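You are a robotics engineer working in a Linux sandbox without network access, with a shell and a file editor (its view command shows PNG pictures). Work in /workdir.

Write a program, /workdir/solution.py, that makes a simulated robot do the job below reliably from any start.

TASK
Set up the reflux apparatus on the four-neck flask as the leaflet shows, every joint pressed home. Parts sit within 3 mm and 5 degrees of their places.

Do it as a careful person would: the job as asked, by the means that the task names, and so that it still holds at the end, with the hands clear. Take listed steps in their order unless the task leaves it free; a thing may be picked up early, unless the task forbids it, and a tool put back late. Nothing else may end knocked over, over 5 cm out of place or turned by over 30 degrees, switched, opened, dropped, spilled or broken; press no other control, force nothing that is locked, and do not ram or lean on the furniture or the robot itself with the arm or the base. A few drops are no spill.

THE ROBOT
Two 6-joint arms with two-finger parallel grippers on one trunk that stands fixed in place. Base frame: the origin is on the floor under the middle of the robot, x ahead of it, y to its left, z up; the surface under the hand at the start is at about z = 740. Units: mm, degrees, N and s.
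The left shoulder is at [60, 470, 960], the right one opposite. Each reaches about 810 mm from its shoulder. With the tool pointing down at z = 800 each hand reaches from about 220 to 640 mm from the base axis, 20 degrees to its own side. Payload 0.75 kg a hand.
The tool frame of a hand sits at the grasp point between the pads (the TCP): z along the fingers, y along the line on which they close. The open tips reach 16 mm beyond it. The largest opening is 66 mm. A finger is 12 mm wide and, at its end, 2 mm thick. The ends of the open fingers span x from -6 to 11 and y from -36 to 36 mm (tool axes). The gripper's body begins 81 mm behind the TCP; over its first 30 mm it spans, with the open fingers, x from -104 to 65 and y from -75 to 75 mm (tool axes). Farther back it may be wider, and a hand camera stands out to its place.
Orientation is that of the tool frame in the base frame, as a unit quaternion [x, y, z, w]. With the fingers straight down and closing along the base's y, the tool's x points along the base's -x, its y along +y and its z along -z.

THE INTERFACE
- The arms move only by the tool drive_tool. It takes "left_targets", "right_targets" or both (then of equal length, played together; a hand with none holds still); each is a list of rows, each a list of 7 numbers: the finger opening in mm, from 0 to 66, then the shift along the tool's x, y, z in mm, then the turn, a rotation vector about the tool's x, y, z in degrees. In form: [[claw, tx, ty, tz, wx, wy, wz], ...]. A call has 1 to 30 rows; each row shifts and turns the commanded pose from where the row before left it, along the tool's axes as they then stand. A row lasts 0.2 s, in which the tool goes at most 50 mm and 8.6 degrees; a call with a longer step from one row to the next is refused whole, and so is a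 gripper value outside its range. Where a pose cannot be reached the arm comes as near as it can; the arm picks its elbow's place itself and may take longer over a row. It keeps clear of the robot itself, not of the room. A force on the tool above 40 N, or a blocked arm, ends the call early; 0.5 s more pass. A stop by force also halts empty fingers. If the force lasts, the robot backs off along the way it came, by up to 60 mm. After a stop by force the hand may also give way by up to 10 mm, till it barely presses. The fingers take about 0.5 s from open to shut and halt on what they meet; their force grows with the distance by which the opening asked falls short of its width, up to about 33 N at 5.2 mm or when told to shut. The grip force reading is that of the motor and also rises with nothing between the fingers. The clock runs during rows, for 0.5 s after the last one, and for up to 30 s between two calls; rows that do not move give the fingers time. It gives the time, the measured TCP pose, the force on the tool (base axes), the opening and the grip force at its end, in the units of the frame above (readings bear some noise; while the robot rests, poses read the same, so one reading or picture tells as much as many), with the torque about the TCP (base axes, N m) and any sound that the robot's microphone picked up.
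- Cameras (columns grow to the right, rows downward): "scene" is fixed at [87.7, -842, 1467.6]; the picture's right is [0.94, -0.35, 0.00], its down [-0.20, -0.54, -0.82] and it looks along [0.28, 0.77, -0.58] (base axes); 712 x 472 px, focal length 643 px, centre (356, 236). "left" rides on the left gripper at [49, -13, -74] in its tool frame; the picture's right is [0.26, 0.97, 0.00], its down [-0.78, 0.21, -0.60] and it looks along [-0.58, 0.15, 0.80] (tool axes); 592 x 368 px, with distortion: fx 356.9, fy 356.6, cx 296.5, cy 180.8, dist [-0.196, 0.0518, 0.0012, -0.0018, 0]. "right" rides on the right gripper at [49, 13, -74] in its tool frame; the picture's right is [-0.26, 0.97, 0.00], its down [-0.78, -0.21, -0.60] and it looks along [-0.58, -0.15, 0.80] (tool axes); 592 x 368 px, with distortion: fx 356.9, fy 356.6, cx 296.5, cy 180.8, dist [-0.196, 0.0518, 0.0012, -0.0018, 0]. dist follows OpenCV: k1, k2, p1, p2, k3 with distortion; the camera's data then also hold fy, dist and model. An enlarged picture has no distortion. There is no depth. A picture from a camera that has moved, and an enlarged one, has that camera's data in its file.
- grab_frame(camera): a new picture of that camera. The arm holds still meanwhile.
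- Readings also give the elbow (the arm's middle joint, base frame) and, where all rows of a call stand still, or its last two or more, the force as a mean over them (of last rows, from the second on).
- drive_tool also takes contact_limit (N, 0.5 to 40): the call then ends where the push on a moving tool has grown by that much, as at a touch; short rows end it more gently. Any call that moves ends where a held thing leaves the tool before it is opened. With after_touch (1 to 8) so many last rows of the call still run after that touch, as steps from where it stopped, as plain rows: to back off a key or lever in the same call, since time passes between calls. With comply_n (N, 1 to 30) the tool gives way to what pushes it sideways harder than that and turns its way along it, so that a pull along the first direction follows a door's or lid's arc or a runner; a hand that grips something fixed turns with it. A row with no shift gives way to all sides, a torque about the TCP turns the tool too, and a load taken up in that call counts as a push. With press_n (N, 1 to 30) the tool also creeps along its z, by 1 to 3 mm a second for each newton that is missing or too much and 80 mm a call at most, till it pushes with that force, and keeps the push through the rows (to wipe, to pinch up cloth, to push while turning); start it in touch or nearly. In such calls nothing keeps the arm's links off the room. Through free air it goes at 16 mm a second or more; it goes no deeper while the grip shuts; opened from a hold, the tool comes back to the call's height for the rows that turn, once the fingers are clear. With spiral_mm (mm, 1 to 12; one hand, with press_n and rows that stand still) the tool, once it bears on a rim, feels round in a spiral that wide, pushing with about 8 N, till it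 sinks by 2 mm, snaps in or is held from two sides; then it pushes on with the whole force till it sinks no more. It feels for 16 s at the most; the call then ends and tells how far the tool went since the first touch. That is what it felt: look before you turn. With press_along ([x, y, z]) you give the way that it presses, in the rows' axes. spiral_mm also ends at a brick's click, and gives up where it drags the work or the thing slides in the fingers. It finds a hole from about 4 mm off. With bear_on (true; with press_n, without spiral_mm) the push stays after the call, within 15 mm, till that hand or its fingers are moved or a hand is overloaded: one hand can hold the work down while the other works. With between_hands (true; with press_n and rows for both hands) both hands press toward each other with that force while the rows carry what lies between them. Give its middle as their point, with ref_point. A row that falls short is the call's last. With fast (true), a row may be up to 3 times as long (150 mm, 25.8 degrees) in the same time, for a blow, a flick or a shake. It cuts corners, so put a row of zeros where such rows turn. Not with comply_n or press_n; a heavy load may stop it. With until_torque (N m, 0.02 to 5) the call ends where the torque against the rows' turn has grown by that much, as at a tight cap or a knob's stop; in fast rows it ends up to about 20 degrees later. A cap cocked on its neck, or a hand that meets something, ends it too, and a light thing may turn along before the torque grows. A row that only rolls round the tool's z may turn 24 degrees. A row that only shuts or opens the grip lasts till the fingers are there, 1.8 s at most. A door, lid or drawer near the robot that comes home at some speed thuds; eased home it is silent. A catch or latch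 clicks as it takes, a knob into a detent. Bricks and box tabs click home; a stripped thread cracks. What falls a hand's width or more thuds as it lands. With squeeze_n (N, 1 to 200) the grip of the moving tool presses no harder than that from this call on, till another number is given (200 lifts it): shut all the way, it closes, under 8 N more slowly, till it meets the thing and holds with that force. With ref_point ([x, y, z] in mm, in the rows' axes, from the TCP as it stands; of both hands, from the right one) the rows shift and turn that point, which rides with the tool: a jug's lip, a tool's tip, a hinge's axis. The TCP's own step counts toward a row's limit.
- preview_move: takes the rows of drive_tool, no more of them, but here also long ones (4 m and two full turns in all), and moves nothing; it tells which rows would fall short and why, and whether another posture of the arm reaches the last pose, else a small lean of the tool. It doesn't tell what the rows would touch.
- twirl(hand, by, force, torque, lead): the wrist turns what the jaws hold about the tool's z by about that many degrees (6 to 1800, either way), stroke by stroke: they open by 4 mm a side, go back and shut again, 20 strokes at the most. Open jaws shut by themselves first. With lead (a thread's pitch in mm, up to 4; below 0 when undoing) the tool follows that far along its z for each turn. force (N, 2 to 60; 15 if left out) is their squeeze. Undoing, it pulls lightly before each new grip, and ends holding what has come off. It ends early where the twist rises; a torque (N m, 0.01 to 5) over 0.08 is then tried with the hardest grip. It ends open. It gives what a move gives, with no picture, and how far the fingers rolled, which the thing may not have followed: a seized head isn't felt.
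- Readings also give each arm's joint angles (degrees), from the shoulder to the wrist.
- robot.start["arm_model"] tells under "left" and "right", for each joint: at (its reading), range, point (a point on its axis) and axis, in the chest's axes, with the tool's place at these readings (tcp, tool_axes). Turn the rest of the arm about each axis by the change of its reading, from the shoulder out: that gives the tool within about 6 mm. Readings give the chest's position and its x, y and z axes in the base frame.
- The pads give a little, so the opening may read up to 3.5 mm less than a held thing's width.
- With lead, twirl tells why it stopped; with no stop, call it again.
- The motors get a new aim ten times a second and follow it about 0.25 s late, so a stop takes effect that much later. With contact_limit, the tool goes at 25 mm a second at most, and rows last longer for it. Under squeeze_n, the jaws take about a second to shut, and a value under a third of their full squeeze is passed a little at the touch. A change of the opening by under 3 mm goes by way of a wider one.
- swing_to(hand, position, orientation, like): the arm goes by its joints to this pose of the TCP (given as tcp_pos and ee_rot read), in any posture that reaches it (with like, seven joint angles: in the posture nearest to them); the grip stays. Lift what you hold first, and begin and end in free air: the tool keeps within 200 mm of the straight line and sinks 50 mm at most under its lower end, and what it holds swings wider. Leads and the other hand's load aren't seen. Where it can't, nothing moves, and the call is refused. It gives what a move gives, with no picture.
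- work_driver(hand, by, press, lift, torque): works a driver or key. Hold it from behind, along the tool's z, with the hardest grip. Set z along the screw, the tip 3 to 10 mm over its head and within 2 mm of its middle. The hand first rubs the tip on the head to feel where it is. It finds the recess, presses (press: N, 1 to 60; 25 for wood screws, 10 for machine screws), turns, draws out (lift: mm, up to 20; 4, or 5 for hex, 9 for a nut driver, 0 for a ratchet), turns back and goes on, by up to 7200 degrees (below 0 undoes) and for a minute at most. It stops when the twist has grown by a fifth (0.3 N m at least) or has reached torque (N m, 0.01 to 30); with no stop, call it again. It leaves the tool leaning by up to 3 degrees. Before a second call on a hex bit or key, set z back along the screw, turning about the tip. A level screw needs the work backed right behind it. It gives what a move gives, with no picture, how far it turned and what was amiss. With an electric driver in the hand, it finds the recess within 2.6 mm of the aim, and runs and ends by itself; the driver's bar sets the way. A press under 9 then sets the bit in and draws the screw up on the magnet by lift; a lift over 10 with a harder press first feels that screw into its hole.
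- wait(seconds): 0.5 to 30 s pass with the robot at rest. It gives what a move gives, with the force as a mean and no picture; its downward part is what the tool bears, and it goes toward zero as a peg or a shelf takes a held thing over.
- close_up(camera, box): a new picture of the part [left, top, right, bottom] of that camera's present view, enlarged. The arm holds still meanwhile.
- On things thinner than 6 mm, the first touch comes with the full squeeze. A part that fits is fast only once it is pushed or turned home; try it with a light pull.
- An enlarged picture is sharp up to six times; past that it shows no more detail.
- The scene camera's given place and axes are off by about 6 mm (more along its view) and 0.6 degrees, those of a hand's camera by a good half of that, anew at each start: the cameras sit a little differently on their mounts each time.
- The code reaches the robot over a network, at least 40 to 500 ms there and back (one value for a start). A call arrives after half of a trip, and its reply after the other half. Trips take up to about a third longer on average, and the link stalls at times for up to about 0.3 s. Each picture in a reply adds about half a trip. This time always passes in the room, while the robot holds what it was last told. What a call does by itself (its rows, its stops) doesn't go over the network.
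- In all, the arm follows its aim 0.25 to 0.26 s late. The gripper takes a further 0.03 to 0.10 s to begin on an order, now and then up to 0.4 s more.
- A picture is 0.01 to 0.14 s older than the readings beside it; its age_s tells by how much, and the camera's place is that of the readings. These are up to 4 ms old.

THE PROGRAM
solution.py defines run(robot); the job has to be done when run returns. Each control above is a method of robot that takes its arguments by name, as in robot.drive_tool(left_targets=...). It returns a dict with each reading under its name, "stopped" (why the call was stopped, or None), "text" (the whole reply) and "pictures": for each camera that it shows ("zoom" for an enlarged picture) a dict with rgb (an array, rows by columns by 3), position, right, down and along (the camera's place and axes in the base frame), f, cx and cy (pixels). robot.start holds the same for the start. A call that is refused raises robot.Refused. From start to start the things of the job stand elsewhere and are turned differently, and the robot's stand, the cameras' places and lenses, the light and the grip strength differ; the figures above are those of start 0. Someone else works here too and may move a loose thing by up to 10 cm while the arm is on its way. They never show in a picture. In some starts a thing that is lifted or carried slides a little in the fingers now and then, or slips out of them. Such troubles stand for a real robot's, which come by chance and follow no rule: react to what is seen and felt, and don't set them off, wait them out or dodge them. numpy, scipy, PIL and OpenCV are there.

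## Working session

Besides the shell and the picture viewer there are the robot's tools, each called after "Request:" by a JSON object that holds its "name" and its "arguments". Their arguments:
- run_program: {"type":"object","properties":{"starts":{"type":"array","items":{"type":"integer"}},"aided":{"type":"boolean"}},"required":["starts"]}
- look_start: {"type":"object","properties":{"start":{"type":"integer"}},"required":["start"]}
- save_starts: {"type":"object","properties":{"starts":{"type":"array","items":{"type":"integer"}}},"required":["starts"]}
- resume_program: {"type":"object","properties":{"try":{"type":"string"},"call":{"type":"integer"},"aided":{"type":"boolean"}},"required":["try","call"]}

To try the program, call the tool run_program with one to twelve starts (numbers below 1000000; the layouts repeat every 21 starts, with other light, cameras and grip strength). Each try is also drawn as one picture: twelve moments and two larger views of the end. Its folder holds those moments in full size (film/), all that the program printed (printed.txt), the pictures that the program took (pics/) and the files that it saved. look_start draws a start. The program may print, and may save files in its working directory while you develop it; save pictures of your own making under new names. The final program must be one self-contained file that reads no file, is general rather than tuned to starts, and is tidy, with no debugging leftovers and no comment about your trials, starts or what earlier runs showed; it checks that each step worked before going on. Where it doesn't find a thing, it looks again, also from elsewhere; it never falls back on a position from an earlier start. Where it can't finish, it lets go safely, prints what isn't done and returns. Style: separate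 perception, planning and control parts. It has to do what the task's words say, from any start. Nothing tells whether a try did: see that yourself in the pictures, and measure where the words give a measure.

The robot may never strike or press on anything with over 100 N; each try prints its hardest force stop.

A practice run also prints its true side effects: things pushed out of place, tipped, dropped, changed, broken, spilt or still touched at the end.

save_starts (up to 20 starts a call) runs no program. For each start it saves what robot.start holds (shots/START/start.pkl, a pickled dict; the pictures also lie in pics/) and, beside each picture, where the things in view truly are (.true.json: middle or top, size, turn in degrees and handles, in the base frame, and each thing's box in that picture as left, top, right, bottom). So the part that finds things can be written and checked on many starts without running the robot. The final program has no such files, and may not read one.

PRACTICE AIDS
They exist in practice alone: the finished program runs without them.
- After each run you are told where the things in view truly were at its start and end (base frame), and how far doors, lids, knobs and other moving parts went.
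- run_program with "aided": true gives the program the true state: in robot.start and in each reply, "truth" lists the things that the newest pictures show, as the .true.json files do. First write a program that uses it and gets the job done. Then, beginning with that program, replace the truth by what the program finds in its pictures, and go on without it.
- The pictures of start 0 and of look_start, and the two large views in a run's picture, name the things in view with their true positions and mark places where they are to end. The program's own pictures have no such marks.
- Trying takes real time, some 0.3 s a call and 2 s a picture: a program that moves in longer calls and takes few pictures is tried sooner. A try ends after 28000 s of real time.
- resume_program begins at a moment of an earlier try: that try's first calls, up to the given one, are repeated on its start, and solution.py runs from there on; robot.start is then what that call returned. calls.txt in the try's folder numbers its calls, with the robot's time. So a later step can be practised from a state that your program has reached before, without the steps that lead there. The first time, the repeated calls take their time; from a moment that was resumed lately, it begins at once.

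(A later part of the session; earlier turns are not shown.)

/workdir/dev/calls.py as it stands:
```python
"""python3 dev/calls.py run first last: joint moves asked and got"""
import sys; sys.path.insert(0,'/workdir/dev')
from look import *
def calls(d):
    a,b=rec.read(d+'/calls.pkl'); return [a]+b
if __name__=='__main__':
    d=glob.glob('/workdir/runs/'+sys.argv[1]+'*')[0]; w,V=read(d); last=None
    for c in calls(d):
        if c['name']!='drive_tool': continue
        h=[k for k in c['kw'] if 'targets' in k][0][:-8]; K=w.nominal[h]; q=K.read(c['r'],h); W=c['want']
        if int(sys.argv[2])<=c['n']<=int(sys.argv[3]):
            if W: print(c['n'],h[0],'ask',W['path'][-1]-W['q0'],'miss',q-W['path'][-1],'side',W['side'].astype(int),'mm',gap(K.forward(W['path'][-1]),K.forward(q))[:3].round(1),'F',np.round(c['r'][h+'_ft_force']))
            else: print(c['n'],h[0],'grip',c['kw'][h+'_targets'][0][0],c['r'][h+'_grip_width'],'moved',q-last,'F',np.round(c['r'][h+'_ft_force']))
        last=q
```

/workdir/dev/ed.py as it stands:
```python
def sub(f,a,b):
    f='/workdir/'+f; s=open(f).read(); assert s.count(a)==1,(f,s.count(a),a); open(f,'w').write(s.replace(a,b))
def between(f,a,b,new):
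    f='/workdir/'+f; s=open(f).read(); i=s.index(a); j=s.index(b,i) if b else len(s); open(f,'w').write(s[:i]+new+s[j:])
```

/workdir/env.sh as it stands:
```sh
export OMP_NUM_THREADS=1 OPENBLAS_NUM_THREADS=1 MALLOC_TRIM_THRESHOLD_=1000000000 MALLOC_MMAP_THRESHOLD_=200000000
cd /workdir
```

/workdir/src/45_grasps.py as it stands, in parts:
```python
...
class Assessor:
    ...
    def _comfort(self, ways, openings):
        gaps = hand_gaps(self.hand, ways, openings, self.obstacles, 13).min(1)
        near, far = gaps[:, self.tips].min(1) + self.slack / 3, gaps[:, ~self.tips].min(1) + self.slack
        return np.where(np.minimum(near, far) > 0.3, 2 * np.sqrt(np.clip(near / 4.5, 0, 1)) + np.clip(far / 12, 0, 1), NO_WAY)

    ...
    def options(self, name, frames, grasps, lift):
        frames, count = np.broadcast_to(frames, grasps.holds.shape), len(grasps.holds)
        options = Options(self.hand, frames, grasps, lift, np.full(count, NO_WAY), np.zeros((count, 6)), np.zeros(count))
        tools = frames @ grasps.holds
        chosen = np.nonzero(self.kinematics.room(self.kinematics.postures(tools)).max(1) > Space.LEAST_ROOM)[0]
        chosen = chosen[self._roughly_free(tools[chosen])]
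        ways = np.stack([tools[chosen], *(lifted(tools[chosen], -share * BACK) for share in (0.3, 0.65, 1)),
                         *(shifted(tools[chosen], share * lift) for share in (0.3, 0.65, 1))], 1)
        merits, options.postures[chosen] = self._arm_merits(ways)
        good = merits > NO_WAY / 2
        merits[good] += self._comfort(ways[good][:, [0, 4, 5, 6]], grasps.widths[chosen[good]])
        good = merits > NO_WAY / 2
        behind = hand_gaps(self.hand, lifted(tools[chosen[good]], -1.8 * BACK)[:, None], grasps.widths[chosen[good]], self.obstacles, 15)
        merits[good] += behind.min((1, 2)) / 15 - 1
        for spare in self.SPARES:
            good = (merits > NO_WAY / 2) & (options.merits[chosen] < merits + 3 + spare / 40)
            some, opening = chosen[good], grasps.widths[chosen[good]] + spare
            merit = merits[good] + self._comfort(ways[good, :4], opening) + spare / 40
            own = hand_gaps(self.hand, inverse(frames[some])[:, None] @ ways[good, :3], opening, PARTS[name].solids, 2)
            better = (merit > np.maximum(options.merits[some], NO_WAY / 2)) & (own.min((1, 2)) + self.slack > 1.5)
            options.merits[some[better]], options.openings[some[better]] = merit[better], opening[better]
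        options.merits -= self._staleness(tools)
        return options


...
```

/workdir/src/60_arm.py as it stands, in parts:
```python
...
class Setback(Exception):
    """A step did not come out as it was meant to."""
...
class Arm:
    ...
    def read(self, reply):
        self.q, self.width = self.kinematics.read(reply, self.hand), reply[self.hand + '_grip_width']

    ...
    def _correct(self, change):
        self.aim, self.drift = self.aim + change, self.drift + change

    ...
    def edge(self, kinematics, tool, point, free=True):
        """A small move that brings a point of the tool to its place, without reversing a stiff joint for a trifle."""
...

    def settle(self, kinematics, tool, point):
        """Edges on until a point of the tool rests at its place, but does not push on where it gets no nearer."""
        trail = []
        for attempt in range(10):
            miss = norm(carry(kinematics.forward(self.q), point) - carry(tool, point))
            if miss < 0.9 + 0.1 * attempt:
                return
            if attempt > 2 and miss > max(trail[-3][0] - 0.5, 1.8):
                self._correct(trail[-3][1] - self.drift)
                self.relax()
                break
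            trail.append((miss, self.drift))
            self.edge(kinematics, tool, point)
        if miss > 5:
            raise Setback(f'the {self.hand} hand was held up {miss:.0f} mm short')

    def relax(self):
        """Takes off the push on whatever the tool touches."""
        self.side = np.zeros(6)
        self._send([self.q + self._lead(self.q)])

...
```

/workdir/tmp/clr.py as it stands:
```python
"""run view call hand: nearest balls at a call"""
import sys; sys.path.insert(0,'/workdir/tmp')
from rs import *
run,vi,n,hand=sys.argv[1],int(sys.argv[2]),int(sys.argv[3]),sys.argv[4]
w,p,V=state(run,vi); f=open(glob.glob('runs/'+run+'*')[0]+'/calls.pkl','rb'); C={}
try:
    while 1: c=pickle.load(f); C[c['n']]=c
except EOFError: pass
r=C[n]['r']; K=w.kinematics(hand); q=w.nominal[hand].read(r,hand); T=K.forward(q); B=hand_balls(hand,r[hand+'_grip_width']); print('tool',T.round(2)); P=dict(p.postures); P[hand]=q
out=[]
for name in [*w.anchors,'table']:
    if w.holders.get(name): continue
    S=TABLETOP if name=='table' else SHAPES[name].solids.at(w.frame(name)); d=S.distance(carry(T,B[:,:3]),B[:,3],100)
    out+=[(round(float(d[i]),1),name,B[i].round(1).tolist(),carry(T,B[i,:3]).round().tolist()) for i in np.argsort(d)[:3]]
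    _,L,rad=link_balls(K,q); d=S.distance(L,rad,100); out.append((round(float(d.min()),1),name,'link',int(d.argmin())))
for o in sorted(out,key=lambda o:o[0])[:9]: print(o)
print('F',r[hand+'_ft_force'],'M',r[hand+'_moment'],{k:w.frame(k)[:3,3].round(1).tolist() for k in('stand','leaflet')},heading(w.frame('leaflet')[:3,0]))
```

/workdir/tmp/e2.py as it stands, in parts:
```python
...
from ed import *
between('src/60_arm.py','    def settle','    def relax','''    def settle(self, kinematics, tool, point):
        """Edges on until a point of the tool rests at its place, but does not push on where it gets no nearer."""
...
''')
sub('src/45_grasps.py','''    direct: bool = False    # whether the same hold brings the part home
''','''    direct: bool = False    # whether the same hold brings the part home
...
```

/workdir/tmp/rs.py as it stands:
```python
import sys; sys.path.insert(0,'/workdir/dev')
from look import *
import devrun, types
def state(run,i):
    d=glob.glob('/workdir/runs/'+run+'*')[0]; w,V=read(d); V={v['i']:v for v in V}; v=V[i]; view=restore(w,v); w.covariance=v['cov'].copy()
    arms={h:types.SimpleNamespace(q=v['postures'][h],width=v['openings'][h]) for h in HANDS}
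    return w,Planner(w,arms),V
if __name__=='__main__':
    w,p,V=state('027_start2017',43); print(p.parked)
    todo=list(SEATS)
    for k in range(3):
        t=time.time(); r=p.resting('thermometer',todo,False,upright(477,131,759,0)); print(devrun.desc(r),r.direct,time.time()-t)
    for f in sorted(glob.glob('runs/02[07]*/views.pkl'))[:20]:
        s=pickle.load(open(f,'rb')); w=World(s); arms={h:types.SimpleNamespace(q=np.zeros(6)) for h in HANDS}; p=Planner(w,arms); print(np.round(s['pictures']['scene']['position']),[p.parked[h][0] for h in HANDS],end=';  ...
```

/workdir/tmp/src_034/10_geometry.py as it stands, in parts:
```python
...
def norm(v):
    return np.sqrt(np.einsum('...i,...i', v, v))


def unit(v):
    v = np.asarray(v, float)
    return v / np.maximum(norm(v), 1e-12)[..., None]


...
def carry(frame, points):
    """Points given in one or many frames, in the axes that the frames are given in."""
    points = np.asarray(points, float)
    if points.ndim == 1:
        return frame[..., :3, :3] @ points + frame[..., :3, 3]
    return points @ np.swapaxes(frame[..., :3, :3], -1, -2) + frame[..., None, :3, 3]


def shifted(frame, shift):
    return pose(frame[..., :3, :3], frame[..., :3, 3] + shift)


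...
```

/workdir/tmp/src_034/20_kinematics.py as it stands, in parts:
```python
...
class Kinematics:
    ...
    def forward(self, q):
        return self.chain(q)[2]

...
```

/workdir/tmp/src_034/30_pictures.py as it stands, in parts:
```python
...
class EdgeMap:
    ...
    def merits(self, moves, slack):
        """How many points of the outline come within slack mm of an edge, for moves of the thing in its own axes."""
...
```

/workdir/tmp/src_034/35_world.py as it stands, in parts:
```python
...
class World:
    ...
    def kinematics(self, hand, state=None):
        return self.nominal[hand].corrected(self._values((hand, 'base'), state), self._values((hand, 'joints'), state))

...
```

View /workdir/tmp/v.png

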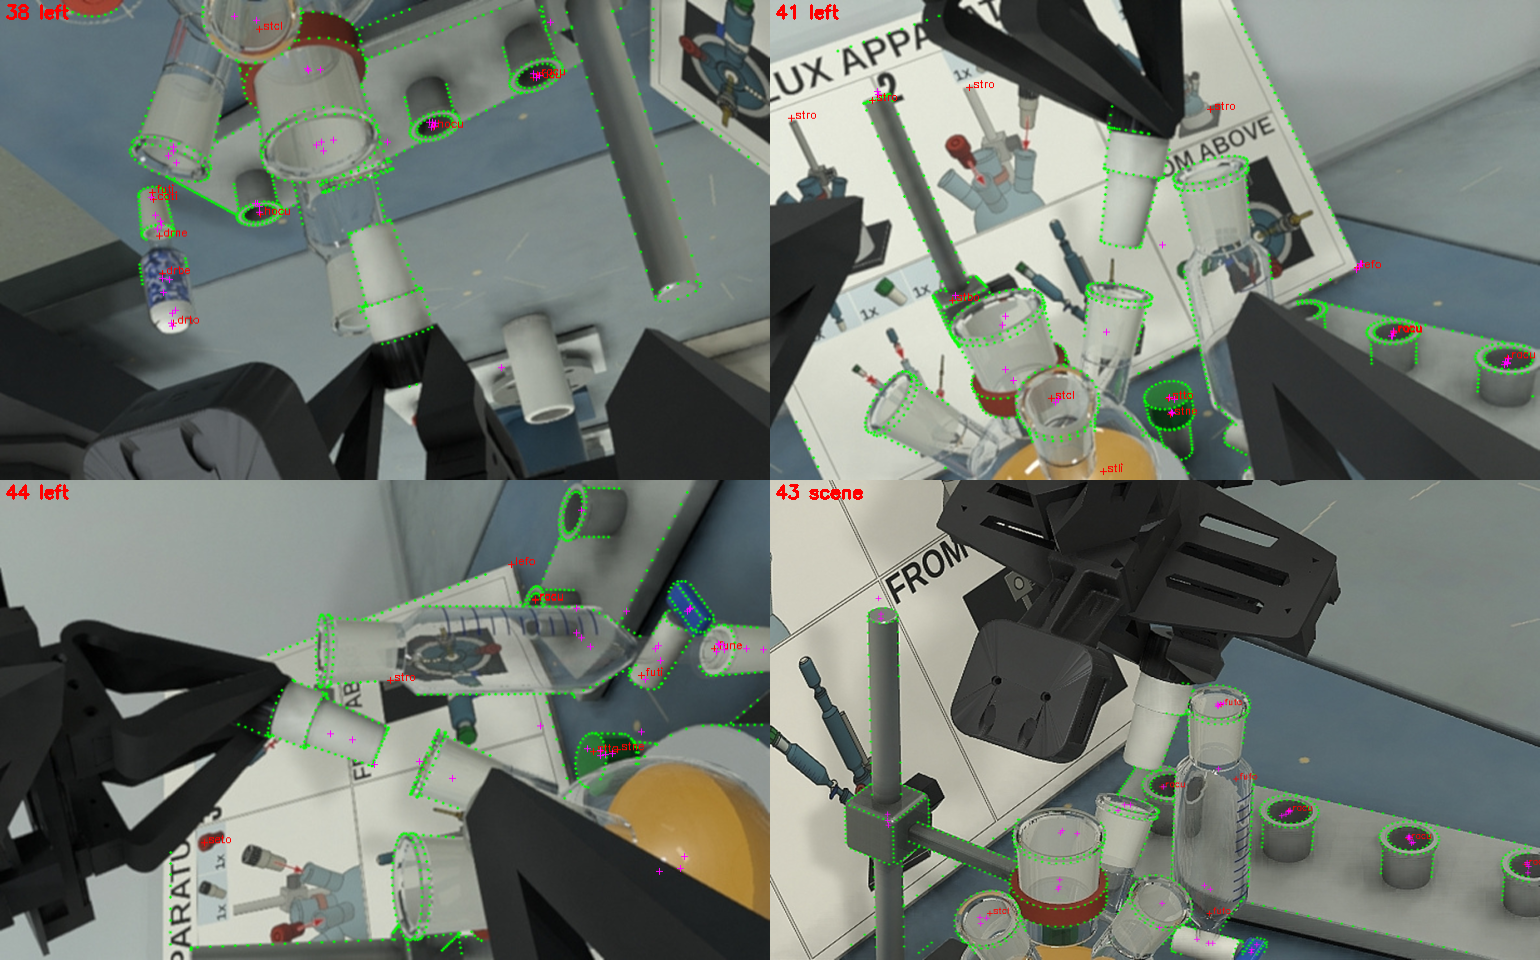

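```bash
. /workdir/env.sh; cd /workdir; python3 tmp/clr.py 035_start2081 41 128 right; python3 dev/calls.py 035_start2081 121 129 | cut -c1-220; python3 dev/calls.py 035_start2101 184 197 | cut -c1-220;python3 dev/calls.py 035_start2101 491 503 | cut -c1-220
```

```text
tool [[   0.1    -0.99    0.14  450.89]
 [  -0.89   -0.15   -0.44 -160.13]
 [   0.45   -0.08   -0.89  934.93]
 [   0.      0.      0.      1.  ]]
(1.2, 'funnel', [8.2, 12.5, 14.5, 2.0, 0.0], [441.0, -176.0, 925.0])
(1.4, 'funnel', [3.5, 12.5, 14.5, 2.0, 0.0], [441.0, -171.0, 923.0])
(5.0, 'funnel', [3.0, 13.4, 9.0, 2.8, 0.0], [439.0, -169.0, 927.0])
(30.5, 'stand', [-7.0, -62.0, -83.0, 18.0, 6.0], [500.0, -108.0, 1010.0])
(37.7, 'stand', [7.0, -62.0, -83.0, 18.0, 6.0], [501.0, -121.0, 1017.0])
(39.3, 'stand', [-1.2, 12.5, 14.5, 2.0, 0.0], [440.0, -167.0, 920.0])
(100.0, 'stand', 'link', 0)
(100.0, 'septum', [-1.2, 12.5, 14.5, 2.0, 0.0], [440.0, -167.0, 920.0])
(100.0, 'septum', [3.5, 12.5, 14.5, 2.0, 0.0], [441.0, -171.0, 923.0])
F [-1.0, -0.5, 10.9] M [-0.17, 0.19, -0.07] {'stand': [451.4, -98.4, 739.3], 'leaflet': [688.3, -189.0, 740.2]} -1.4307301364348268
121 r ask [ 0.    0.48  0.61  0.33 -0.74 -0.02] miss [ 0.04 -0.16  0.26  0.15  0.   -0.01] side [ 1  0 -1 -1 -1 -1] mm [-1.2 -0.1 -0. ] F [0. 1. 1.]
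122 r ask [ 0.    0.74 -0.49  0.15 -0.3   0.19] miss [-0.01 -0.12  0.17 -0.03 -0.22 -0.11] side [ 0  1  1  1 -1 -1] mm [ 0.3 -0.   0.1] F [-6. -5. -1.]
123 r ask [ 0.25  0.46 -0.2  -0.21  0.03  0.44] miss [ 0.13  0.1  -0.06 -0.04  0.19 -0.13] side [ 0  1 -1  1 -1  1] mm [-0.9  0.4 -0.4] F [-5. -6. -0.]
124 r ask [ 0.    0.19  0.   -0.01 -0.35  0.33] miss [-0.01 -0.11  0.23 -0.08 -0.11 -0.01] side [ 1  1 -1 -1  1  1] mm [-0.  -0.6 -0.1] F [-3. -4.  1.]
125 r ask [ 0.    0.4  -0.38  0.29 -0.02  0.06] miss [-0.01  0.13 -0.68 -0.09  0.29 -0.08] side [ 0  1  0  0 -1  1] mm [1.2 0.9 2.2] F [-6. -6.  1.]
126 r ask [ 0.    0.1   0.57  0.25 -0.4   0.12] miss [ 0.02 -0.02 -0.66 -0.46  0.36  0.08] side [ 0  1 -1  1 -1  1] mm [1.8 0.3 4. ] F [2. 2. 8.]
127 r ask [ 0.18  0.31  0.64  0.25 -0.52  0.21] miss [-0.05 -0.29 -0.61 -0.29  0.61  0.24] side [ 0  1  1  1 -1  1] mm [ 1.2 -0.6  6.1] F [-0.  0.  9.]
128 r ask [ 0.13  0.59  0.51  0.32 -0.76 -0.09] miss [-0.05 -0.66 -0.32 -0.32  0.54  0.08] side [ 1  1  1  1 -1  1] mm [ 0.8 -1.1  7.9] F [-1. -0. 11.]
129 r ask [-0.82 -2.29  1.15  0.01  1.06 -1.73] miss [-0.15  0.2   0.06  0.02 -0.19  0.62] side [ 1  1  1  1 -1 -1] mm [ 1.  -0.7 -2.2] F [ 6.  8. -1.]
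184 r ask [-0.15  0.63  0.   -0.21 -0.5   0.04] miss [-0.03 -0.01 -0.24  0.24  0.13 -0.07] side [-1  1  0 -1 -1  1] mm [0.  0.7 1.1] F [-0. -3. -0.]
185 r ask [-0.2   0.43  0.44 -0.43 -0.85  0.21] miss [-0.09 -0.1   0.17  0.2  -0.13 -0.07] side [-1  1  0 -1 -1  1] mm [-0.1 -0.6 -0.3] F [-1. -3.  0.]
186 r ask [-0.15  0.53  0.   -0.4  -0.57  0.22] miss [-0.01 -0.13 -0.09  0.09  0.06  0.06] side [-1  1  1 -1 -1  1] mm [0.1 0.3 1.5] F [-0. -2.  2.]
187 r ask [-0.11  0.45  0.   -0.12 -0.24 -0.06] miss [ 0.03 -0.13  0.1  -0.07 -0.01 -0.01] side [-1  1  0 -1 -1  1] mm [-0.2 -0.2  0.7] F [-3. -3.  2.]
188 r ask [-0.11  0.25  0.   -0.01 -0.27  0.08] miss [ 0.11 -0.16 -0.12  0.02  0.3  -0.1 ] side [-1  1  0 -1 -1 -1] mm [-0.7  0.2  1.9] F [-4. -4.  2.]
189 r ask [-0.18  0.39  0.   -0.01 -0.33  0.07] miss [ 0.13 -0.3   0.05 -0.04  0.21  0.08] side [-1  1  0 -1 -1  1] mm [-1.  -0.1  2.3] F [-4. -6.  3.]
190 r ask [-0.21  0.45  0.   -0.03 -0.44 -0.03] miss [ 0.18 -0.47  0.03  0.07  0.34  0.13] side [-1  1  0 -1 -1  1] mm [-1.5  0.   3.7] F [-4. -4.  6.]
191 r ask [-0.26  0.62  0.   -0.12 -0.54 -0.09] miss [ 0.25 -0.6  -0.03  0.11  0.58  0.19] side [-1  1  0 -1 -1 -1] mm [-2.1  0.   5. ] F [-6. -7.  8.]
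192 r ask [-0.33  0.78  0.   -0.14 -0.7  -0.19] miss [ 0.33 -0.74 -0.07  0.17  0.77  0.29] side [-1  1  0 -1 -1 -1] mm [-2.8  0.1  6.4] F [ -8. -10.   9.]
193 r ask [-0.4   0.86  0.16 -0.25 -1.04 -0.22] miss [ 0.39 -0.85 -0.16  0.25  1.02  0.22] side [-1  1  0 -1 -1 -1] mm [-3.3  0.2  7.6] F [-7. -7. 12.]
194 r ask [-0.47  1.01  0.18 -0.3  -1.21 -0.19] miss [ 0.47 -0.99 -0.21  0.3   1.22  0.19] side [-1  1  1 -1 -1 -1] mm [-4.   0.3  9. ] F [-8. -5. 14.]
195 r grip 0.0 24.1 moved [-0.01 -0.09  0.1  -0.   -0.02  0.  ] F [-2. -1. -0.]
196 r grip 51.1 51.0 moved [ 0.01  0.03 -0.05  0.16 -0.02  0.05] F [-0. -1. -1.]
197 r ask [ 2.32 -4.49 -0.93  1.31  5.78 -0.82] miss [-0.04 -0.03  0.15 -0.13 -0.34  0.23] side [0 0 0 0 0 0] mm [ 0.6  0.2 -0.3] F [-0. -0. -2.]
492 r ask [ 0.77  3.12  0.98  0.17 -4.33  0.32] miss [-0.07  0.17 -0.33 -0.11  0.29 -0.24] side [ 1  1 -1  1 -1 -1] mm [ 0.9 -0.3 -0.1] F [2. 1. 2.]
493 r ask [ 0.16  0.25  0.46  0.15 -0.85  0.22] miss [ 0.16  0.01  0.61 -0.1  -0.65  0.23] side [ 1  1  1  1 -1  1] mm [-1.4 -0.5 -3.2] F [2. 2. 1.]
494 r ask [ 0.    0.25 -0.57 -0.14  0.31 -0.07] miss [ 0.01 -0.16  0.18  0.16 -0.18  0.11] side [ 1  1  1  1 -1  1] mm [-0.4  0.5  0.7] F [-3. -9.  0.]
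495 r ask [ 0.    0.16 -0.18 -0.19  0.18 -0.1 ] miss [ 0.01 -0.09 -0.14 -0.2   0.16  0.18] side [ 0  1 -1 -1  1 -1] mm [0.7 0.2 1.4] F [-4. -9.  0.]
496 r ask [ 0.    0.16  0.    0.17 -0.03 -0.14] miss [-0.03 -0.1  -0.02 -0.03 -0.23  0.05] side [ 0  1 -1 -1  1 -1] mm [0.9 1.  0.9] F [-1. -1.  1.]
497 r ask [ 0.    0.    0.22  0.12  0.05 -0.12] miss [-0.   -0.06  0.37 -0.09 -0.16  0.15] side [ 0  1  0  1 -1 -1] mm [-0.1 -1.2 -1.3] F [4. 8. 1.]
498 r ask [ 0.    0.   -0.25  0.1   0.05 -0.17] miss [-0.01  0.11 -0.49 -0.02  0.39 -0.12] side [ 0  0  1  1  1 -1] mm [0.4 0.7 1.3] F [ 0. -1. -1.]
499 r ask [ 0.    0.    0.28  0.02 -0.19  0.13] miss [-0.    0.04  0.24  0.14 -0.17 -0.17] side [ 0  0 -1  1  1 -1] mm [-0.7 -0.5 -1.5] F [3. 7. 1.]
500 r ask [ 0.    0.   -0.31 -0.14  0.24  0.18] miss [ 0.01 -0.2  -0.35 -0.06  0.17 -0.08] side [ 0  0  1  1 -1  1] mm [0.8 1.7 3.6] F [-3. -8. -0.]
501 r grip 20.0 20.3 moved [ 0.02 -0.02 -0.02 -0.06 -0.06  0.03] F [ 1.  2. -1.]
502 r grip 0.0 0.0 moved [ 0.01 -0.08 -0.12 -0.01  0.19  0.05] F [-1. -3. -0.]
503 r grip 0.0 0.0 moved [-0.03  0.04 -0.15  0.01  0.38 -0.15] F [-2. -4.  1.]
```

```bash
. /workdir/env.sh; cd /workdir; grep -h heard runs/035_start2101/log.txt | cut -c1-80 | head -20; grep -c "did not snap" runs/029*/log.txt runs/03[025]*/log.txt | grep -v ':0'; grep -c "caught" runs/029*/log.txt runs/03[025]*/log.txt | grep -v ':0'
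cat > tmp/fr.py <<'EOF'
import sys; sys.path.insert(0,'/workdir/dev')
from calls import *
np.set_printoptions(precision=2,suppress=True,linewidth=200)
for d in sorted(glob.glob('runs/03[25]*')):
    w,V=read(d); R={h:[[] for _ in range(6)] for h in HANDS}; N={h:[[] for _ in range(6)] for h in HANDS}
    for c in calls(d):
        W=c['want']
        if c['name']!='drive_tool' or not W or not W['free']: continue
        h=W['hand']; q=w.nominal[h].read(c['r'],h); ask=W['path'][-1]-W['q0']; miss=q-W['path'][-1]
        if np.abs(ask).max()>2.5 or len(W['path'])>2: continue
        for j in range(3):
            if abs(ask[j])>.004 and W['side'][j]!=0:
                (R if ask[j]*W['side'][j]<0 else N)[h][j].append(miss[j]*np.sign(ask[j]))
    print(d[-4:],*[ '%s '%h[0]+' '.join('%5.2f±%.2f(%2d)'%(np.median(x),np.std(x),len(x)) if x else ' '*14 for x in R[h][:3])+' |' for h in HANDS],'same',' '.join('%5.2f±%.2f'%(np.median(x),np.std(x)) if x else '' for x in N['right'][:3]))
EOF
python3 tmp/fr.py
```

```text
 148  332 126    # drive_tool None ['heard: snap']
 265  536 166   # drive_tool None ['heard: pop']
 290  574 171    # drive_tool None ['heard: snap']
 338  660 182    # drive_tool None ['heard: snap']
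 386  746 195    # drive_tool None ['heard: snap']
 434  828 204    # drive_tool None ['heard: snap']
 476  898 211    # drive_tool None ['heard: snap']
 569 1067 229    # drive_tool None ['heard: snap']
runs/030_start2074/log.txt:1
runs/035_start2101/log.txt:3
runs/029_start2046/log.txt:1
runs/032_start2081/log.txt:9
runs/035_start2081/log.txt:3
runs/035_start2102/log.txt:1
2066 l                                0.11±0.05( 2) | r  0.02±0.00( 1)  0.07±0.12( 2)  0.18±0.17( 6) | same  0.01±0.08 -0.04±0.09  0.01±0.32
2067 l  0.09±0.08( 4) -0.24±0.08( 2)  0.10±0.00( 1) | r  0.30±0.12( 6)  0.16±0.00( 1) -0.04±0.52( 5) | same  0.02±0.03  0.12±0.15 -0.02±0.35
2069 l  0.24±0.06( 4) -0.45±0.27( 3)  0.29±0.14( 2) | r                -0.26±0.00( 1)  0.22±0.19( 2) | same  0.00±0.12 -0.01±0.14 -0.13±0.27
2071 l  0.06±0.00( 1) -0.22±0.00( 1)  0.03±0.49( 5) | r  0.13±0.06( 4) -0.13±0.00( 1)  0.17±0.17(10) | same  0.03±0.13 -0.08±0.15 -0.05±0.25
2075 l                -0.23±0.00( 1) -0.69±0.00( 1) | r  0.12±0.09( 4) -0.04±0.15( 4)  0.07±0.31(10) | same  0.04±0.09  0.11±0.14  0.03±0.27
2077 l  0.26±0.14( 5) -0.24±0.07( 3)  0.13±0.17( 6) | r  0.12±0.03( 3)                 0.14±0.28( 8) | same  0.03±0.07 -0.00±0.11  0.04±0.17
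2079 l                                              | r -0.09±0.13( 2) -0.27±0.16( 2) -0.03±0.18( 4) | same  0.01±0.10  0.03±0.12  0.14±0.23
2081 l  0.10±0.05( 2) -0.24±0.05( 4)  0.17±0.12( 4) | r                -0.09±0.00( 1) -0.16±0.00( 1) | same -0.14±0.09 -0.30±0.20  0.34±0.00
2086 l  0.21±0.00( 1)  0.01±0.00( 1)  0.29±0.00( 1) | r -0.21±0.00( 1) -0.11±0.11( 5)  0.03±0.35( 4) | same -0.00±0.11 -0.02±0.13 -0.01±0.18
2097 l -0.06±0.08( 4)                -0.08±0.09( 3) | r  0.08±0.12( 5)                 0.07±0.13( 4) | same  0.03±0.08  0.01±0.13  0.15±0.12
2081 l                                              | r  0.15±0.07( 6) -0.19±0.16( 5)  0.07±0.24(17) | same -0.01±0.10 -0.04±0.12  0.06±0.28
2101 l  0.02±0.01( 3)                -0.04±0.17( 3) | r -0.01±0.04( 3) -0.03±0.02( 3)  0.09±0.22(16) | same -0.00±0.08  0.02±0.12  0.03±0.30
2102 l  0.17±0.08( 2) -0.07±0.00( 1)  0.00±0.00( 1) | r  0.13±0.11( 6) -0.07±0.02( 3)  0.06±0.11( 5) | same  0.01±0.09 -0.05±0.10 -0.00±0.16
2104 l  0.02±0.10( 2) -0.32±0.11( 3)  0.04±0.19( 5) | r -0.12±0.07( 3) -0.12±0.10( 3)  0.15±0.36(10) | same  0.13±0.14 -0.12±0.25  0.28±0.41
2107 l  0.21±0.00( 1)                 0.19±0.26( 4) | r                                0.12±0.46( 9) | same  0.01±0.12  0.03±0.14  0.06±0.33
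2110 l  0.14±0.00( 1)                 0.54±0.36( 4) | r  0.14±0.08( 4) -0.19±0.09( 6)  0.01±0.19( 8) | same  0.01±0.10  0.05±0.20  0.03±0.45
2114 l                -0.27±0.07( 2) -0.12±0.03( 2) | r  0.26±0.01( 2) -0.19±0.00( 1) -0.31±0.32( 3) | same -0.01±0.05  0.01±0.15 -0.02±0.22
2115 l  0.01±0.04( 3)  0.19±0.00( 1) -0.01±0.28( 6) | r  0.01±0.02( 2)                -0.15±0.00( 1) | same  0.20±0.14  0.05±0.08 -0.09±0.14
2116 l                                              | r                -0.17±0.12( 3) -0.03±0.14( 8) | same -0.01±0.07  0.00±0.11  0.01±0.19
2118 l -0.12±0.04( 2) -0.28±0.11( 2) -0.20±0.17( 6) | r  0.21±0.08( 2)                 0.09±0.27( 5) | same -0.11±0.12  0.04±0.17  0.03±0.26
```

```bash
. /workdir/env.sh; cd /workdir; cat > tmp/e3.py <<'EOF'
import sys; sys.path.insert(0,'/workdir/dev')
from ed import *
between('src/60_arm.py','    def settle','    def relax','''    def settle(self, kinematics, tool, point):
        """Edges on until a point of the tool rests at its place, but does not push on where it is held up."""
        misses, drifts = [], []
        for attempt in range(14):
            miss = carry(kinematics.forward(self.q), point) - carry(tool, point)
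            if norm(miss) < 0.9 + 0.1 * attempt:
                return
            if attempt > 2 and norm(miss) > 1.8 and np.ptp(np.r_[misses[-3:], [miss]] @ unit(miss)) < 0.9:
                self._correct(drifts[-3] - self.drift)
                self.relax()
                break
            misses.append(miss)
            drifts.append(self.drift)
            self.edge(kinematics, tool, point)
        if norm(miss) > 5:
            raise Setback(f'the {self.hand} hand was held up {norm(miss):.0f} mm short')

''')
sub('src/45_grasps.py','''        merits[good] += self._comfort(ways[good][:, [0, 4, 5, 6]], grasps.widths[chosen[good]])
''','''        rises = np.outer(np.linspace(0, 1, int(min(norm(lift) / 5, 10)) + 1) ** max(1, norm(lift) / 90), lift)
        merits[good] += self._comfort(shifted(tools[chosen[good], None], rises), grasps.widths[chosen[good]])
''')
EOF
python3 tmp/e3.py; grep -n -A6 "def shifted" src/10_geometry.py; tmp/lg.sh 035_start2115 240 | grep -B7 -A1 '!!' | head -50; tmp/lg.sh 035_start2107 240 | grep -B5 -A1 '!!' | head -40
```

```text
66:def shifted(frame, shift):
67-    return pose(frame[..., :3, :3], frame[..., :3, 3] + shift)
68-
69-
70-def nudged(frame, step):
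71-    """The frame shifted by step[:3] and turned about its origin by step[3:], in base axes."""
72-    return pose(rotation(step[3:]) @ frame[:3, :3], frame[:3, 3] + step[:3])
 252  498 113    close [ 5.4  1.4 64.2] [ 5.7  0.7 64.4] [ 5.4  1.2 64.4]
 252  498 113    width 25.7 of 27.0
 255  500 114    track drying tube True v73,74 3/1/1 44:0.63; 0/0/0 29:0.73; dryi[-1, -1, -3]
 255  500 114  put drying tube <l h64 a67 o53 m8.4 cond [454, 97, 1029] q[-61, 11, 92, 71, 55, -89]>
 259  514 117     track drying tube True v75,76 3/0/0 37:0.54; 3/0/0 103:0.78; dryi[1, 0, 0]
 262  523 119     track drying tube True v75,76,77 2/0/0 39:0.66; 3/0/0 103:0.79; 3/0/0 98:0.50; dryi[1, -1, -1]
 264  527 120     track drying tube False v75,76,77,78 3/0/0 44:0.42; 3/0/0 97:0.35; 4/1/0 95:0.33; 2/0/0 66:0.27; dryi[1, 0, 1]
 264  527 120    !! the views of the drying tube do not agree
 264  527 121  put drying tube <l h64 a67 o53 m8.5 cond [454, 97, 1029] q[-64, 31, 62, 67, 89, -91]>
 269  539 122     track drying tube True v79,80 3/0/0 38:0.61; 2/0/0 47:0.73; dryi[1, 1, -1]
 272  549 123     track drying tube False v79,80,81 3/0/0 44:0.49; 2/0/0 42:0.34; 3/0/0 98:0.35; dryi[1, 0, 0]
 272  549 123    !! the views of the drying tube do not agree
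 272  549 123  put drying tube <l h64 a67 o53 m8.3 cond [454, 97, 1029] q[-31, 5, 101, 108, -37, -94]>
 278  565 124     track drying tube True v82,83 3/0/0 40:0.52; 4/3/0 107:0.85; dryi[1, 0, 0]
 280  570 126     track drying tube True v82,83,84 3/0/0 40:0.61; 4/3/0 106:0.85; 3/1/0 94:0.47; dryi[0, 0, 0]
 283  580 128     track drying tube False v82,83,84,85 3/0/0 44:0.55; 4/3/0 104:0.45; 3/0/0 89:0.36; 4/1/0 91:0.44; dryi[1, -1, 1]
 283  580 128    !! the views of the drying tube do not agree
 283  580 133  put drying tube <l h64 a67 o53 m12.2 rack [327, -98, 755] q[-59, 44, 98, 35, -32, -22]>
--
 336  692 147    aim sd 0.60 change [ 0.1 -0.1  0.2 -0.1  0.  -0. ]
 350  708 147    # drive_tool None ['heard: snap']
 350  708 147   descend 38:-2.8/1.1 33:0.6/0.9 30:1.1/0.5 27:-0.1/0.9 25:0.0/1.6 23:-0.2/0.8 20:0.1/0.4 18:-1.7/1.2 13:0.7/1.2 9:-0.7/0.8 4:0.2/0.0 2:-0.1/0.4 0:0.9/0.2 -2:1.4/0.4 F [1. 0. 6.] [-1. -3.  0.]
 359  724 149   over v100,101,102 adap 0.3/0.1 sept 0.2/0.0 cond 0.2/0.1 funn 0.3/0.1 dryi 0.0/0.0
 359  724 149  pick stopper <l h40 a-40 o51 m16.7 stan [454, 5, 741] q[-63, 64, 47, 46, 71, 90]>
 364  738 150     track stopper False v103 3/3/0 73:0.46; stop[-1, 0, 1]
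 365  738 151     track stopper True v103,104 3/3/0 75:0.85; 3/2/1 84:0.82; stop[-1, 0, 0]
 365  738 151    !! things near the stopper may have moved
 370  748 153   over v105,106,107 adap 0.3/0.1 sept 0.2/0.1 cond 0.2/0.1 funn 0.3/0.1 dryi 0.0/0.0
 208  476 111   descend 44:-0.7/1.0 39:-0.7/1.1 36:-0.5/0.4 33:-0.2/0.3 31:0.1/0.9 29:0.2/0.7 26:0.2/0.6 24:0.8/0.7 19:1.2/1.0 14:0.9/0.6 9:0.3/0.2 4:1.2/0.5 2:0.6/0.9 0:1.4/0.8 -2:2.8/0.4 -3:4.3/1.2 -4:5.0/1.4 F [0. 2. 1.] [-5. -5.  6.]
 222  511 114   over v59,60,61 adap 0.2/0.1 sept 0.1/0.0 cond 0.1/0.1
 222  511 119  pick funnel <r h168 a60 o49 m23.7 stan [566, -160, 743] q[20, 48, 57, 33, 48, -23]>
 226  527 120     track funnel False v63 1/0/0 61:0.30; funn[-8, -4, 3]
 227  527 121     track funnel True v63,64 1/0/0 63:0.56; 6/2/1 207:0.77; funn[-2, -2, 2]
 227  527 121    !! things near the funnel may have moved
 231  534 123   over v65,66,67 adap 0.2/0.1 sept 0.1/0.0 cond 0.1/0.1
 231  534 126   in_the_way None
 231  534 128  pick funnel <r h165 a-60 o36 m19.5 stan [566, -167, 745] q[22, 54, 42, -161, -55, -9]>
 235  555 129     track funnel True v68 6/5/0 205:0.74; funn[-1, 1, 0]
 237  559 130     track funnel True v69 7/7/0 185:0.72; funn[-1, 2, -1]
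 237  559 130    !! things near the funnel may have moved
 242  571 132   over v70,71,72 adap 0.2/0.1 sept 0.1/0.1 cond 0.1/0.1
 242  571 137   in_the_way None
 242  571 138  find funnel v70,71,72
 247  591 141   funn[0, 2, 0]
 247  591 141  !! no hand gets at the funnel
 251  597 143   over v76,77,78 adap 0.2/0.1 sept 0.1/0.1 cond 0.2/0.1
```

```bash
. /workdir/env.sh; cd /workdir; python3 dev/look.py 035_start2115 75 76 77 78 83 85; cat src/35_world.py src/38_watch.py
```

```text
# --------------------------------------------------------------------------
# Perception: where everything is
# --------------------------------------------------------------------------
@dataclass
class Evidence:
    """For a thing's pose: the marks that should show, that do, and that lie elsewhere;
    the points of its outline that should show, and those that lie on an edge."""
    due: int = 0
    shown: int = 0
    stray: int = 0
    outline: int = 0
    traced: float = 0.0

    def __add__(self, other):
        return Evidence(*np.add(astuple(self), astuple(other)))

    @property
    def fidelity(self):
        return (self.traced + 5) / (self.outline + 10)

    @property
    def merit(self):
        return self.fidelity + 0.3 * self.shown / max(self.due, 1)

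    @property
    def confirms(self):
        if self.shown >= max(2, 0.3 * self.due, self.stray):
            return self.fidelity >= 0.5
        return self.fidelity > 0.66 and self.stray <= self.shown + 1

    @property
    def denies(self):
        return self.fidelity < 0.5 and self.shown < 0.3 * self.due and (self.due >= 4 or self.stray >= 2)

    @property
    def refutes(self):
        return self.fidelity < 0.45 and self.shown < 0.3 * self.due and self.due >= 2


class World:
    """One joint estimate, with its covariance, of the arms' errors, the cameras' places and the things' poses.

    Each has a slot of six numbers. Those of a thing displace its anchor, which is a frame in base
    axes; in the tool's axes while a hand holds the thing; in the stand's axes once it is seated.
    """

    ARM_SPREADS = {'base': (5, 2.5, 1.2, 0.3, 0.35, 0.1), 'joints': (1, 0.6, 0.6, 2.7, 2.2, 2.7),
                   'camera': (2.8, 2.8, 4, 0.3, 0.3, 0.3)}
    SCENE_SPREAD = (5, 5, 9, 0.5, 0.5, 0.5)
    SHAKE = (0.3, 0.3, 0.3, 0.06, 0.06, 0.06)       # of one picture's viewpoint
    MISFIT = (0.2, 0.2, 0.2, 0.2, 0.2, 0.3)         # of a shape's fit in one picture
    PLAY = (0.25, 0.25, 0.4, 0.2, 0.2, 3)           # of a seated part about its seat
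    MARK_ROUNDS = (1.5, 0.8, 0.4, 0.2, 0.1, 0)      # shares of the doubt within which marks are paired
    EDGE_ROUNDS = (2.0, 1.6, 1.2, 1.0)              # mm within which edges are sought

    def __init__(self, start):
        self.nominal = {hand: Kinematics(start, hand) for hand in HANDS}
        keys = [*itertools.product(HANDS, self.ARM_SPREADS), 'scene', *SHAPES]
        self.slots = {key: np.arange(6 * i, 6 * i + 6) for i, key in enumerate(keys)}
        self.mean, self.covariance = np.zeros(6 * len(keys)), np.eye(6 * len(keys))
        self.cameras = {name: Picture(name, data).stated for name, data in start['pictures'].items()}
        for hand in HANDS:
            self.cameras[hand] = inverse(stated_tool(start, hand)) @ self.cameras[hand]
        self.restart()

    def restart(self):
        self.anchors, self.holders, self.seated, self.clutter = {}, {}, set(), Solids()
        self.spreads = np.ones(len(self.mean))
        self._reset('scene', self.SCENE_SPREAD)
        for hand, (kind, spread) in itertools.product(HANDS, self.ARM_SPREADS.items()):
            self._reset((hand, kind), spread)

    @property
    def estimate(self):
        return self.mean.copy(), self.covariance.copy()

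    @estimate.setter
    def estimate(self, values):
        self.mean, self.covariance = (some.copy() for some in values)

    def widen(self):
        """Keeps the estimate but gives up the trust in it, so that the same views can be used again."""
        self.covariance = np.diag(self.spreads ** 2)

    def _reset(self, key, spread):
        slot = self.slots[key]
        self.mean[slot] = self.covariance[slot] = self.covariance[:, slot] = 0
        self.spreads[slot], self.covariance[slot, slot] = spread, np.square(spread)

    def put(self, name, anchor, spread, holder=None):
        """Starts a thing's estimate afresh; the spread is in mm and degrees along its own axes."""
        self.anchors[name], self.holders[name] = anchor, holder
        self.seated.discard(name)
        self._reset(name, spread)

    def fasten(self, name, frame):
        """Makes a part that has snapped home one with the stand."""
        self.put(name, inverse(self.frame('stand')) @ frame, self.PLAY)
        self.seated.add(name)

    def loosen(self, key, spread, pivot=pose()):
        """Allows for a change by the spread: for a thing, along and about the axes of a pivot in its frame."""
        axes = pivot[:3, :3]
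        move = np.block([[axes, np.radians(np.cross(pivot[:3, 3], axes.T).T)], [0 * axes, axes]]) * spread
        self.covariance[np.ix_(self.slots[key], self.slots[key])] += move @ move.T

    def forget(self, name):
        self.anchors.pop(name, None)
        self.holders.pop(name, None)
        self.seated.discard(name)

    def _values(self, key, state):
        return (self.mean if state is None else state)[..., self.slots[key]]

    def kinematics(self, hand, state=None):
        return self.nominal[hand].corrected(self._values((hand, 'base'), state), self._values((hand, 'joints'), state))

    def mount(self, hand, state=None):
        return displaced(self.cameras[hand], self._values((hand, 'camera'), state))

    def eye(self, camera, postures, state=None):
        if camera == 'scene':
            return displaced(self.cameras[camera], self._values(camera, state))
        return self.kinematics(camera, state).forward(postures[camera]) @ self.mount(camera, state)

    def local(self, name, state=None):
        """A thing's frame in the axes of its anchor; a round part's turn about its axis is left alone."""
        return displaced(self.anchors[name], self._values(name, state) * (1, 1, 1, 1, 1, name in FACINGS or name in FURNITURE))

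    def frame(self, name, postures=None, state=None):
        hand, local = self.holders[name], self.local(name, state)
        if name in self.seated:
            return self.local('stand', state) @ local
        return self.kinematics(hand, state).forward(postures[hand]) @ local if hand else local

    def doubt(self, function):
        """The covariance of a function of the state."""
        values = function(self.mean + 0.01 * np.eye(len(self.mean) + 1)[:, 1:])
        slopes = 100 * (values[1:] - values[0])
        return slopes.T @ self.covariance @ slopes

    def solids(self, postures, without=()):
        return sum((SHAPES[name].solids.at(self.frame(name, postures)) for name in self.anchors if name not in without),
                   self.clutter)

    def screens(self, camera, postures, openings, without=()):
        """Whatever can hide something from a camera."""
        solids = self.solids(postures, without)
        for hand in HANDS:
            kinematics, q = self.kinematics(hand), postures[hand]
            solids += (finger_solids if hand == camera else gripper_solids)(hand, openings[hand]).at(kinematics.forward(q))
            solids += link_solids(kinematics, q)
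        return solids

    def _sightings(self, views, names, state):
        """Each view with each thing, the thing's pose in the camera, and that pose's slopes by the state."""
        states = state + 0.01 * np.eye(len(state) + 1)[:, 1:]
        for i, view in enumerate(views):
            shake = states[:, len(self.mean) + 6 * i:][:, :6]
            eyes = displaced(self.eye(view.picture.camera, view.postures, states), shake)
            for name in names:
                if view.picture.shows(carry(inverse(eyes[0]) @ self.frame(name, view.postures, state),
                                            SHAPES[name].mark_points), -40).any():
                    relative = inverse(eyes) @ self.frame(name, view.postures, states)
                    step = 100 * (inverse(relative[0]) @ relative[1:] - np.eye(4))
                    slopes = np.c_[step[:, :3, 3], np.degrees(step[:, [2, 0, 1], [1, 2, 0]])].T
                    yield (i, name), eyes[0], relative[0], slopes

    def _pull(self, lines, relative):
        """The normal equations by which lines displace a thing, weakened by the misfit."""
        seen, normals = carry(relative, lines[:, :3]), lines[:, 3:5]
        offsets = (normals * seen[:, :2]).sum(1) / seen[:, 2]
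        push = np.c_[normals, -offsets] / seen[:, 2:] @ relative[:3, :3]
        slopes = np.c_[push, np.radians(np.cross(lines[:, :3], push))]
        weighted = slopes.T * lines[:, 6]
        normal = weighted @ slopes
        weaken = np.linalg.inv(np.eye(6) + normal * np.square(self.MISFIT))
        return weaken @ normal, weaken @ weighted @ (lines[:, 5] - offsets)

    @staticmethod
    def _mark_doubts(shape, covariance):
        """By how many mm a thing's marks may lie off, for a covariance of its pose."""
        levers = np.radians(np.cross(np.eye(3), shape.mark_points[:, None]))
        slopes = np.concatenate([np.broadcast_to(np.eye(3), levers.shape), levers], 1)
        return np.sqrt(np.einsum('nik,ij,njk->n', slopes, covariance, slopes))

    def _outline(self, view, eye, name, relative):
        screens = self.screens(view.picture.camera, view.postures, view.openings)
        return visible_outline(view.picture, eye, SHAPES[name], eye @ relative, screens)

    def _grope(self, name, views, state, spread, normal):
        """The change of a thing's estimate, within a spread, that lays its outline best on the views' edges."""
        maps, slot, rng = [], self.slots[name], np.random.default_rng(0)
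        for (i, _), eye, relative, slopes in self._sightings(views, [name], state):
            outline = self._outline(views[i], eye, name, relative)
            if len(outline[0]) > 5:
                maps.append((EdgeMap(views[i].picture, relative, *outline), slopes[:, slot].T))
        changes, axes = np.zeros((1, 6)), np.linalg.cholesky(spread).T
        for slack, width in ((1.2, 1.6), (0.8, 0.5), (0.6, 0.2), (0.5, 0.08)):
            scatter = rng.normal(size=(1500, 6)) @ axes * width * rng.uniform(0.3, 1, (1500, 1))
            changes = np.r_[changes, changes[rng.integers(len(changes), size=len(scatter))] + scatter]
            merits = sum(edges.merits(changes @ slopes, slack) for edges, slopes in maps)
            merits = merits / 3 - 3 * np.log1p(((changes @ normal) * changes).sum(1) / 6)
            changes = changes[np.argsort(-merits)[:25]]
        return changes[0]

    def absorb(self, views, edges=True, names=None, sought=None):
        """Corrects the estimate by the marks, and then by the edges, that these views show."""
        prior = np.r_[self.mean, np.zeros(6 * len(views))]
        covariance = block_diag(self.covariance, np.diag(np.tile(np.square(self.SHAKE), len(views))))
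        information, state, doubts, outlines = np.linalg.inv(covariance), prior.copy(), {}, {}
        for share, reach in [(share, 0) for share in self.MARK_ROUNDS] + [(0, r) for r in self.EDGE_ROUNDS * edges]:
            normal, pull = information.copy(), information @ (prior - state)
            for key, eye, relative, slopes in self._sightings(views, names or self.anchors, state):
                view, name, shape = views[key[0]], key[1], SHAPES[key[1]]
                if key not in doubts:
                    doubts[key] = self._mark_doubts(shape, slopes @ covariance @ slopes.T)
                lines = view.marks.of(shape).lines(shape, relative, share * doubts[key])
                marked = len(lines) and name != 'leaflet'
                if reach and (marked or self.holders[name] or name in ('stand', sought, *self.seated)):
                    if key not in outlines:
                        outlines[key] = self._outline(view, eye, name, relative)
                    if len(outlines[key][0]):
                        lines = np.r_[lines, edge_lines(view.picture, relative, *outlines[key], reach)]
                weight, force = self._pull(lines, relative)
                normal += slopes.T @ (weight + weight.T) / 2 @ slopes
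                pull += slopes.T @ force
            state += np.linalg.solve(normal, pull)
            self.mean = state[:len(self.mean)].copy()
            if sought and share == reach == 0:
                block = np.ix_(self.slots[sought], self.slots[sought])
                state[self.slots[sought]] += self._grope(sought, views, state, np.linalg.inv(information[block]), normal[block])
                self.mean = state[:len(self.mean)].copy()
        covariance = np.linalg.inv(normal)[:len(self.mean), :len(self.mean)]
        self.covariance = (covariance + covariance.T) / 2

    def fit(self, name, views):
        """Corrects one thing alone, by views from which all else has been learnt before."""
        trial, slot = copy.copy(self), self.slots[name]
        trial.absorb(views, names=[name], sought=name)
        self.mean[slot], self.covariance[np.ix_(slot, slot)] = trial.mean[slot], trial.covariance[np.ix_(slot, slot)]

    def vagueness(self, name):
        """By how many mm a thing's marks may lie off, as seen from the stand."""
        def points(states):
            return carry(inverse(self.local('stand', states)) @ self.local(name, states), SHAPES[name].mark_points)

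        return np.sqrt(np.diag(self.doubt(lambda states: points(states).reshape(len(states), -1))).max())

    def turn_doubt(self, name, postures):
        """By how many degrees a part's turn about its axis is in doubt, as seen from the stand."""
        def turns(states):
            frames = inverse(self.local('stand', states)) @ self.frame(name, postures, states)
            return heading((inverse(frames[0]) @ frames)[:, None, :3, 0])

        return np.sqrt(self.doubt(turns)[0, 0])

    def evidence(self, name, view):
        """What a view says for and against a thing's being where it is thought to be."""
        shape, picture, frame = SHAPES[name], view.picture, self.frame(name, view.postures)
        eye = self.eye(picture.camera, view.postures)
        relative, marks = inverse(eye) @ frame, view.marks.of(shape)
        seen = carry(relative, shape.mark_points)
        if not picture.shows(seen, -40).any():
            return Evidence()
        due = picture.shows(seen, 6) & (marks.focal > MarkFinder.COARSEST * seen[:, 2])
        screens = self.screens(picture.camera, view.postures, view.openings, without=[name])
        due &= in_sight(carry(frame, shape.mark_points), eye[:3, 3], screens, clear=3)
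        shown = marks.merits(shape, relative, 1.0).max(1, initial=0) > 0.17
        apart, scale = marks.misses(shape, relative)
        stray = ((apart < 130 * scale) & (marks.scores > 0.6)).any(1) & ~shown & (name in PARTS)
        outline = visible_outline(picture, eye, shape, frame, screens + shape.solids.at(frame))
        clarity = trace(picture, relative, *outline, 0.6)[1] if len(outline[0]) and scale.max() > 0.7 else ()
        return Evidence((due | shown).sum(), shown.sum(), stray.sum(), len(clarity), np.sum(clarity))
class Watch:
    """Takes pictures, and keeps the world's estimate in step with them."""

    SCALE = 2.3                                 # pixels for each mm that an enlarged picture should have
    CREEP = (0.03, 0.03, 0.03, 0.06, 0.06, 0.06)    # degrees by which the joints' errors differ between postures
    FOUND = {True: (4, 4, 4, 4, 4, 12), False: (6, 6, 0.5, 0.1, 0.1, 3)}    # spread of a part, or of furniture

    def __init__(self, body):
        start = body.robot.start
        self.body, self.world, self.finder = body, World(start), MarkFinder()
        self.lenses = {camera: Picture(camera, data) for camera, data in start['pictures'].items()}

    @property
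    def postures(self):
        return {hand: arm.q for hand, arm in self.body.arms.items()}

    def _view(self, picture):
        openings = {hand: arm.width for hand, arm in self.body.arms.items()}
        return View(picture, self.finder.find(picture), self.postures, openings)

    def first_views(self):
        return [self._view(picture) for picture in self.lenses.values()]

    def _box(self, camera, points, margin):
        """The part of a camera's view that holds the points and is worth enlarging, or None."""
        lens, seen = self.lenses[camera], carry(inverse(self.world.eye(camera, self.postures)), points)
        pixels, scale = np.clip(lens.pixels(seen), 0, lens.size), lens.focal[0] / max(seen[:, 2].mean(), 1)
        zoom = min(*lens.size / (np.ptp(pixels, axis=0) + 2 * margin * scale), self.SCALE / scale, 6)
        half = lens.size / zoom / 2
        middle = np.clip((pixels.min(0) + pixels.max(0)) / 2, half, lens.size - half)
        return [float(edge) for edge in (*middle - half, *middle + half)] if zoom > 1.25 else None

    def take(self, camera, points=None, margin=30.0):
        """A view from a camera, enlarged about the points if any are given."""
        box = None if points is None else self._box(camera, points, margin)
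        if box:
            return self._view(Picture(camera, self.body.call('close_up', camera=camera, box=box)['pictures']['zoom']))
        return self._view(Picture(camera, self.body.call('grab_frame', camera=camera)['pictures'][camera]))

    def marks_of(self, *names):
        return np.concatenate([carry(self.world.frame(name, self.postures), SHAPES[name].mark_points) for name in names])

    def overview(self):
        """Enlarged views of the whole work place from the scene camera."""
        middle = self.world.frame('stand')[1, 3] if 'stand' in self.world.anchors else -50
        bands = [np.transpose(combinations((260, 600), middle + np.array(span), (TABLE, TABLE + 150)))
                 for span in ((-330, -100), (-130, 100), (80, 380))]
        return [self.take('scene', corners, 0) for corners in bands]

    def absorb(self, views, sought=None):
        for hand in HANDS:
            self.world.loosen((hand, 'joints'), self.CREEP)
        self.world.absorb(views, sought=sought)

    def evidence(self, name, views):
        return sum((self.world.evidence(name, view) for view in views), Evidence())

    def settles(self, name, views):
        """Whether the views leave no doubt about where a thing is."""
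        if name not in self.world.anchors:
            return False
        each = [self.world.evidence(name, view) for view in views]
        total, telling = sum(each, Evidence()), sum(some.shown >= 2 and some.fidelity > 0.6 for some in each)
        return name in FURNITURE or (telling >= 2 and total.shown > 0.45 * total.due and self.world.vagueness(name) < 1.5)

    def _place(self, name, frame, slack):
        self.world.put(name, frame, np.array(self.FOUND[name in PARTS]) * (slack / 4) ** 0.7)

    def recognise(self, name, views):
        """Places a thing afresh by the views, or else forgets it."""
        frames = [*Search(self.world, views).candidates(name, 3.0, least=1.0 if name in PARTS else 0.4)]
        if name in PARTS:
            frames += [frame @ pose(about(0, 180), PARTS[name].length * UP) for frame in frames[:2]]
        if name in self.world.anchors:
            frames.insert(1, self.world.frame(name))
        best, merit = None, 0.0
        for frame in frames:
            self._place(name, frame, 3.0)
            self.world.fit(name, views)
            evidence = self.evidence(name, views)
            if evidence.confirms and evidence.merit > merit:
                best, merit = (frame, self.world.estimate), evidence.merit
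            if merit > 0.92:
                break
        self.world.forget(name)
        if best:
            self._place(name, best[0], 3.0)
            self.world.estimate = best[1]

    def take_stock(self, views):
        """Starts the estimate afresh from views of the whole work place, whose cameras are still in doubt."""
        world = self.world
        world.restart()
        for names, slack, edges in ((['stand'], 16.0, False), (SHAPES, 8.0, False), (SHAPES, 4.0, True)):
            world.widen()
            for name in names:
                for frame in Search(world, views).candidates(name, slack)[:1] if name not in world.anchors else ():
                    self._place(name, frame, slack)
            if 'stand' not in world.anchors:
                return
            world.absorb(views, edges)
            for name in [name for name in world.anchors if name != 'stand' and not self.evidence(name, views).confirms]:
                world.forget(name)
        for name in [name for name in SHAPES if name not in world.anchors]:
            self.recognise(name, views)
        world.clutter = Search(world, views).clutter(self.postures)
```

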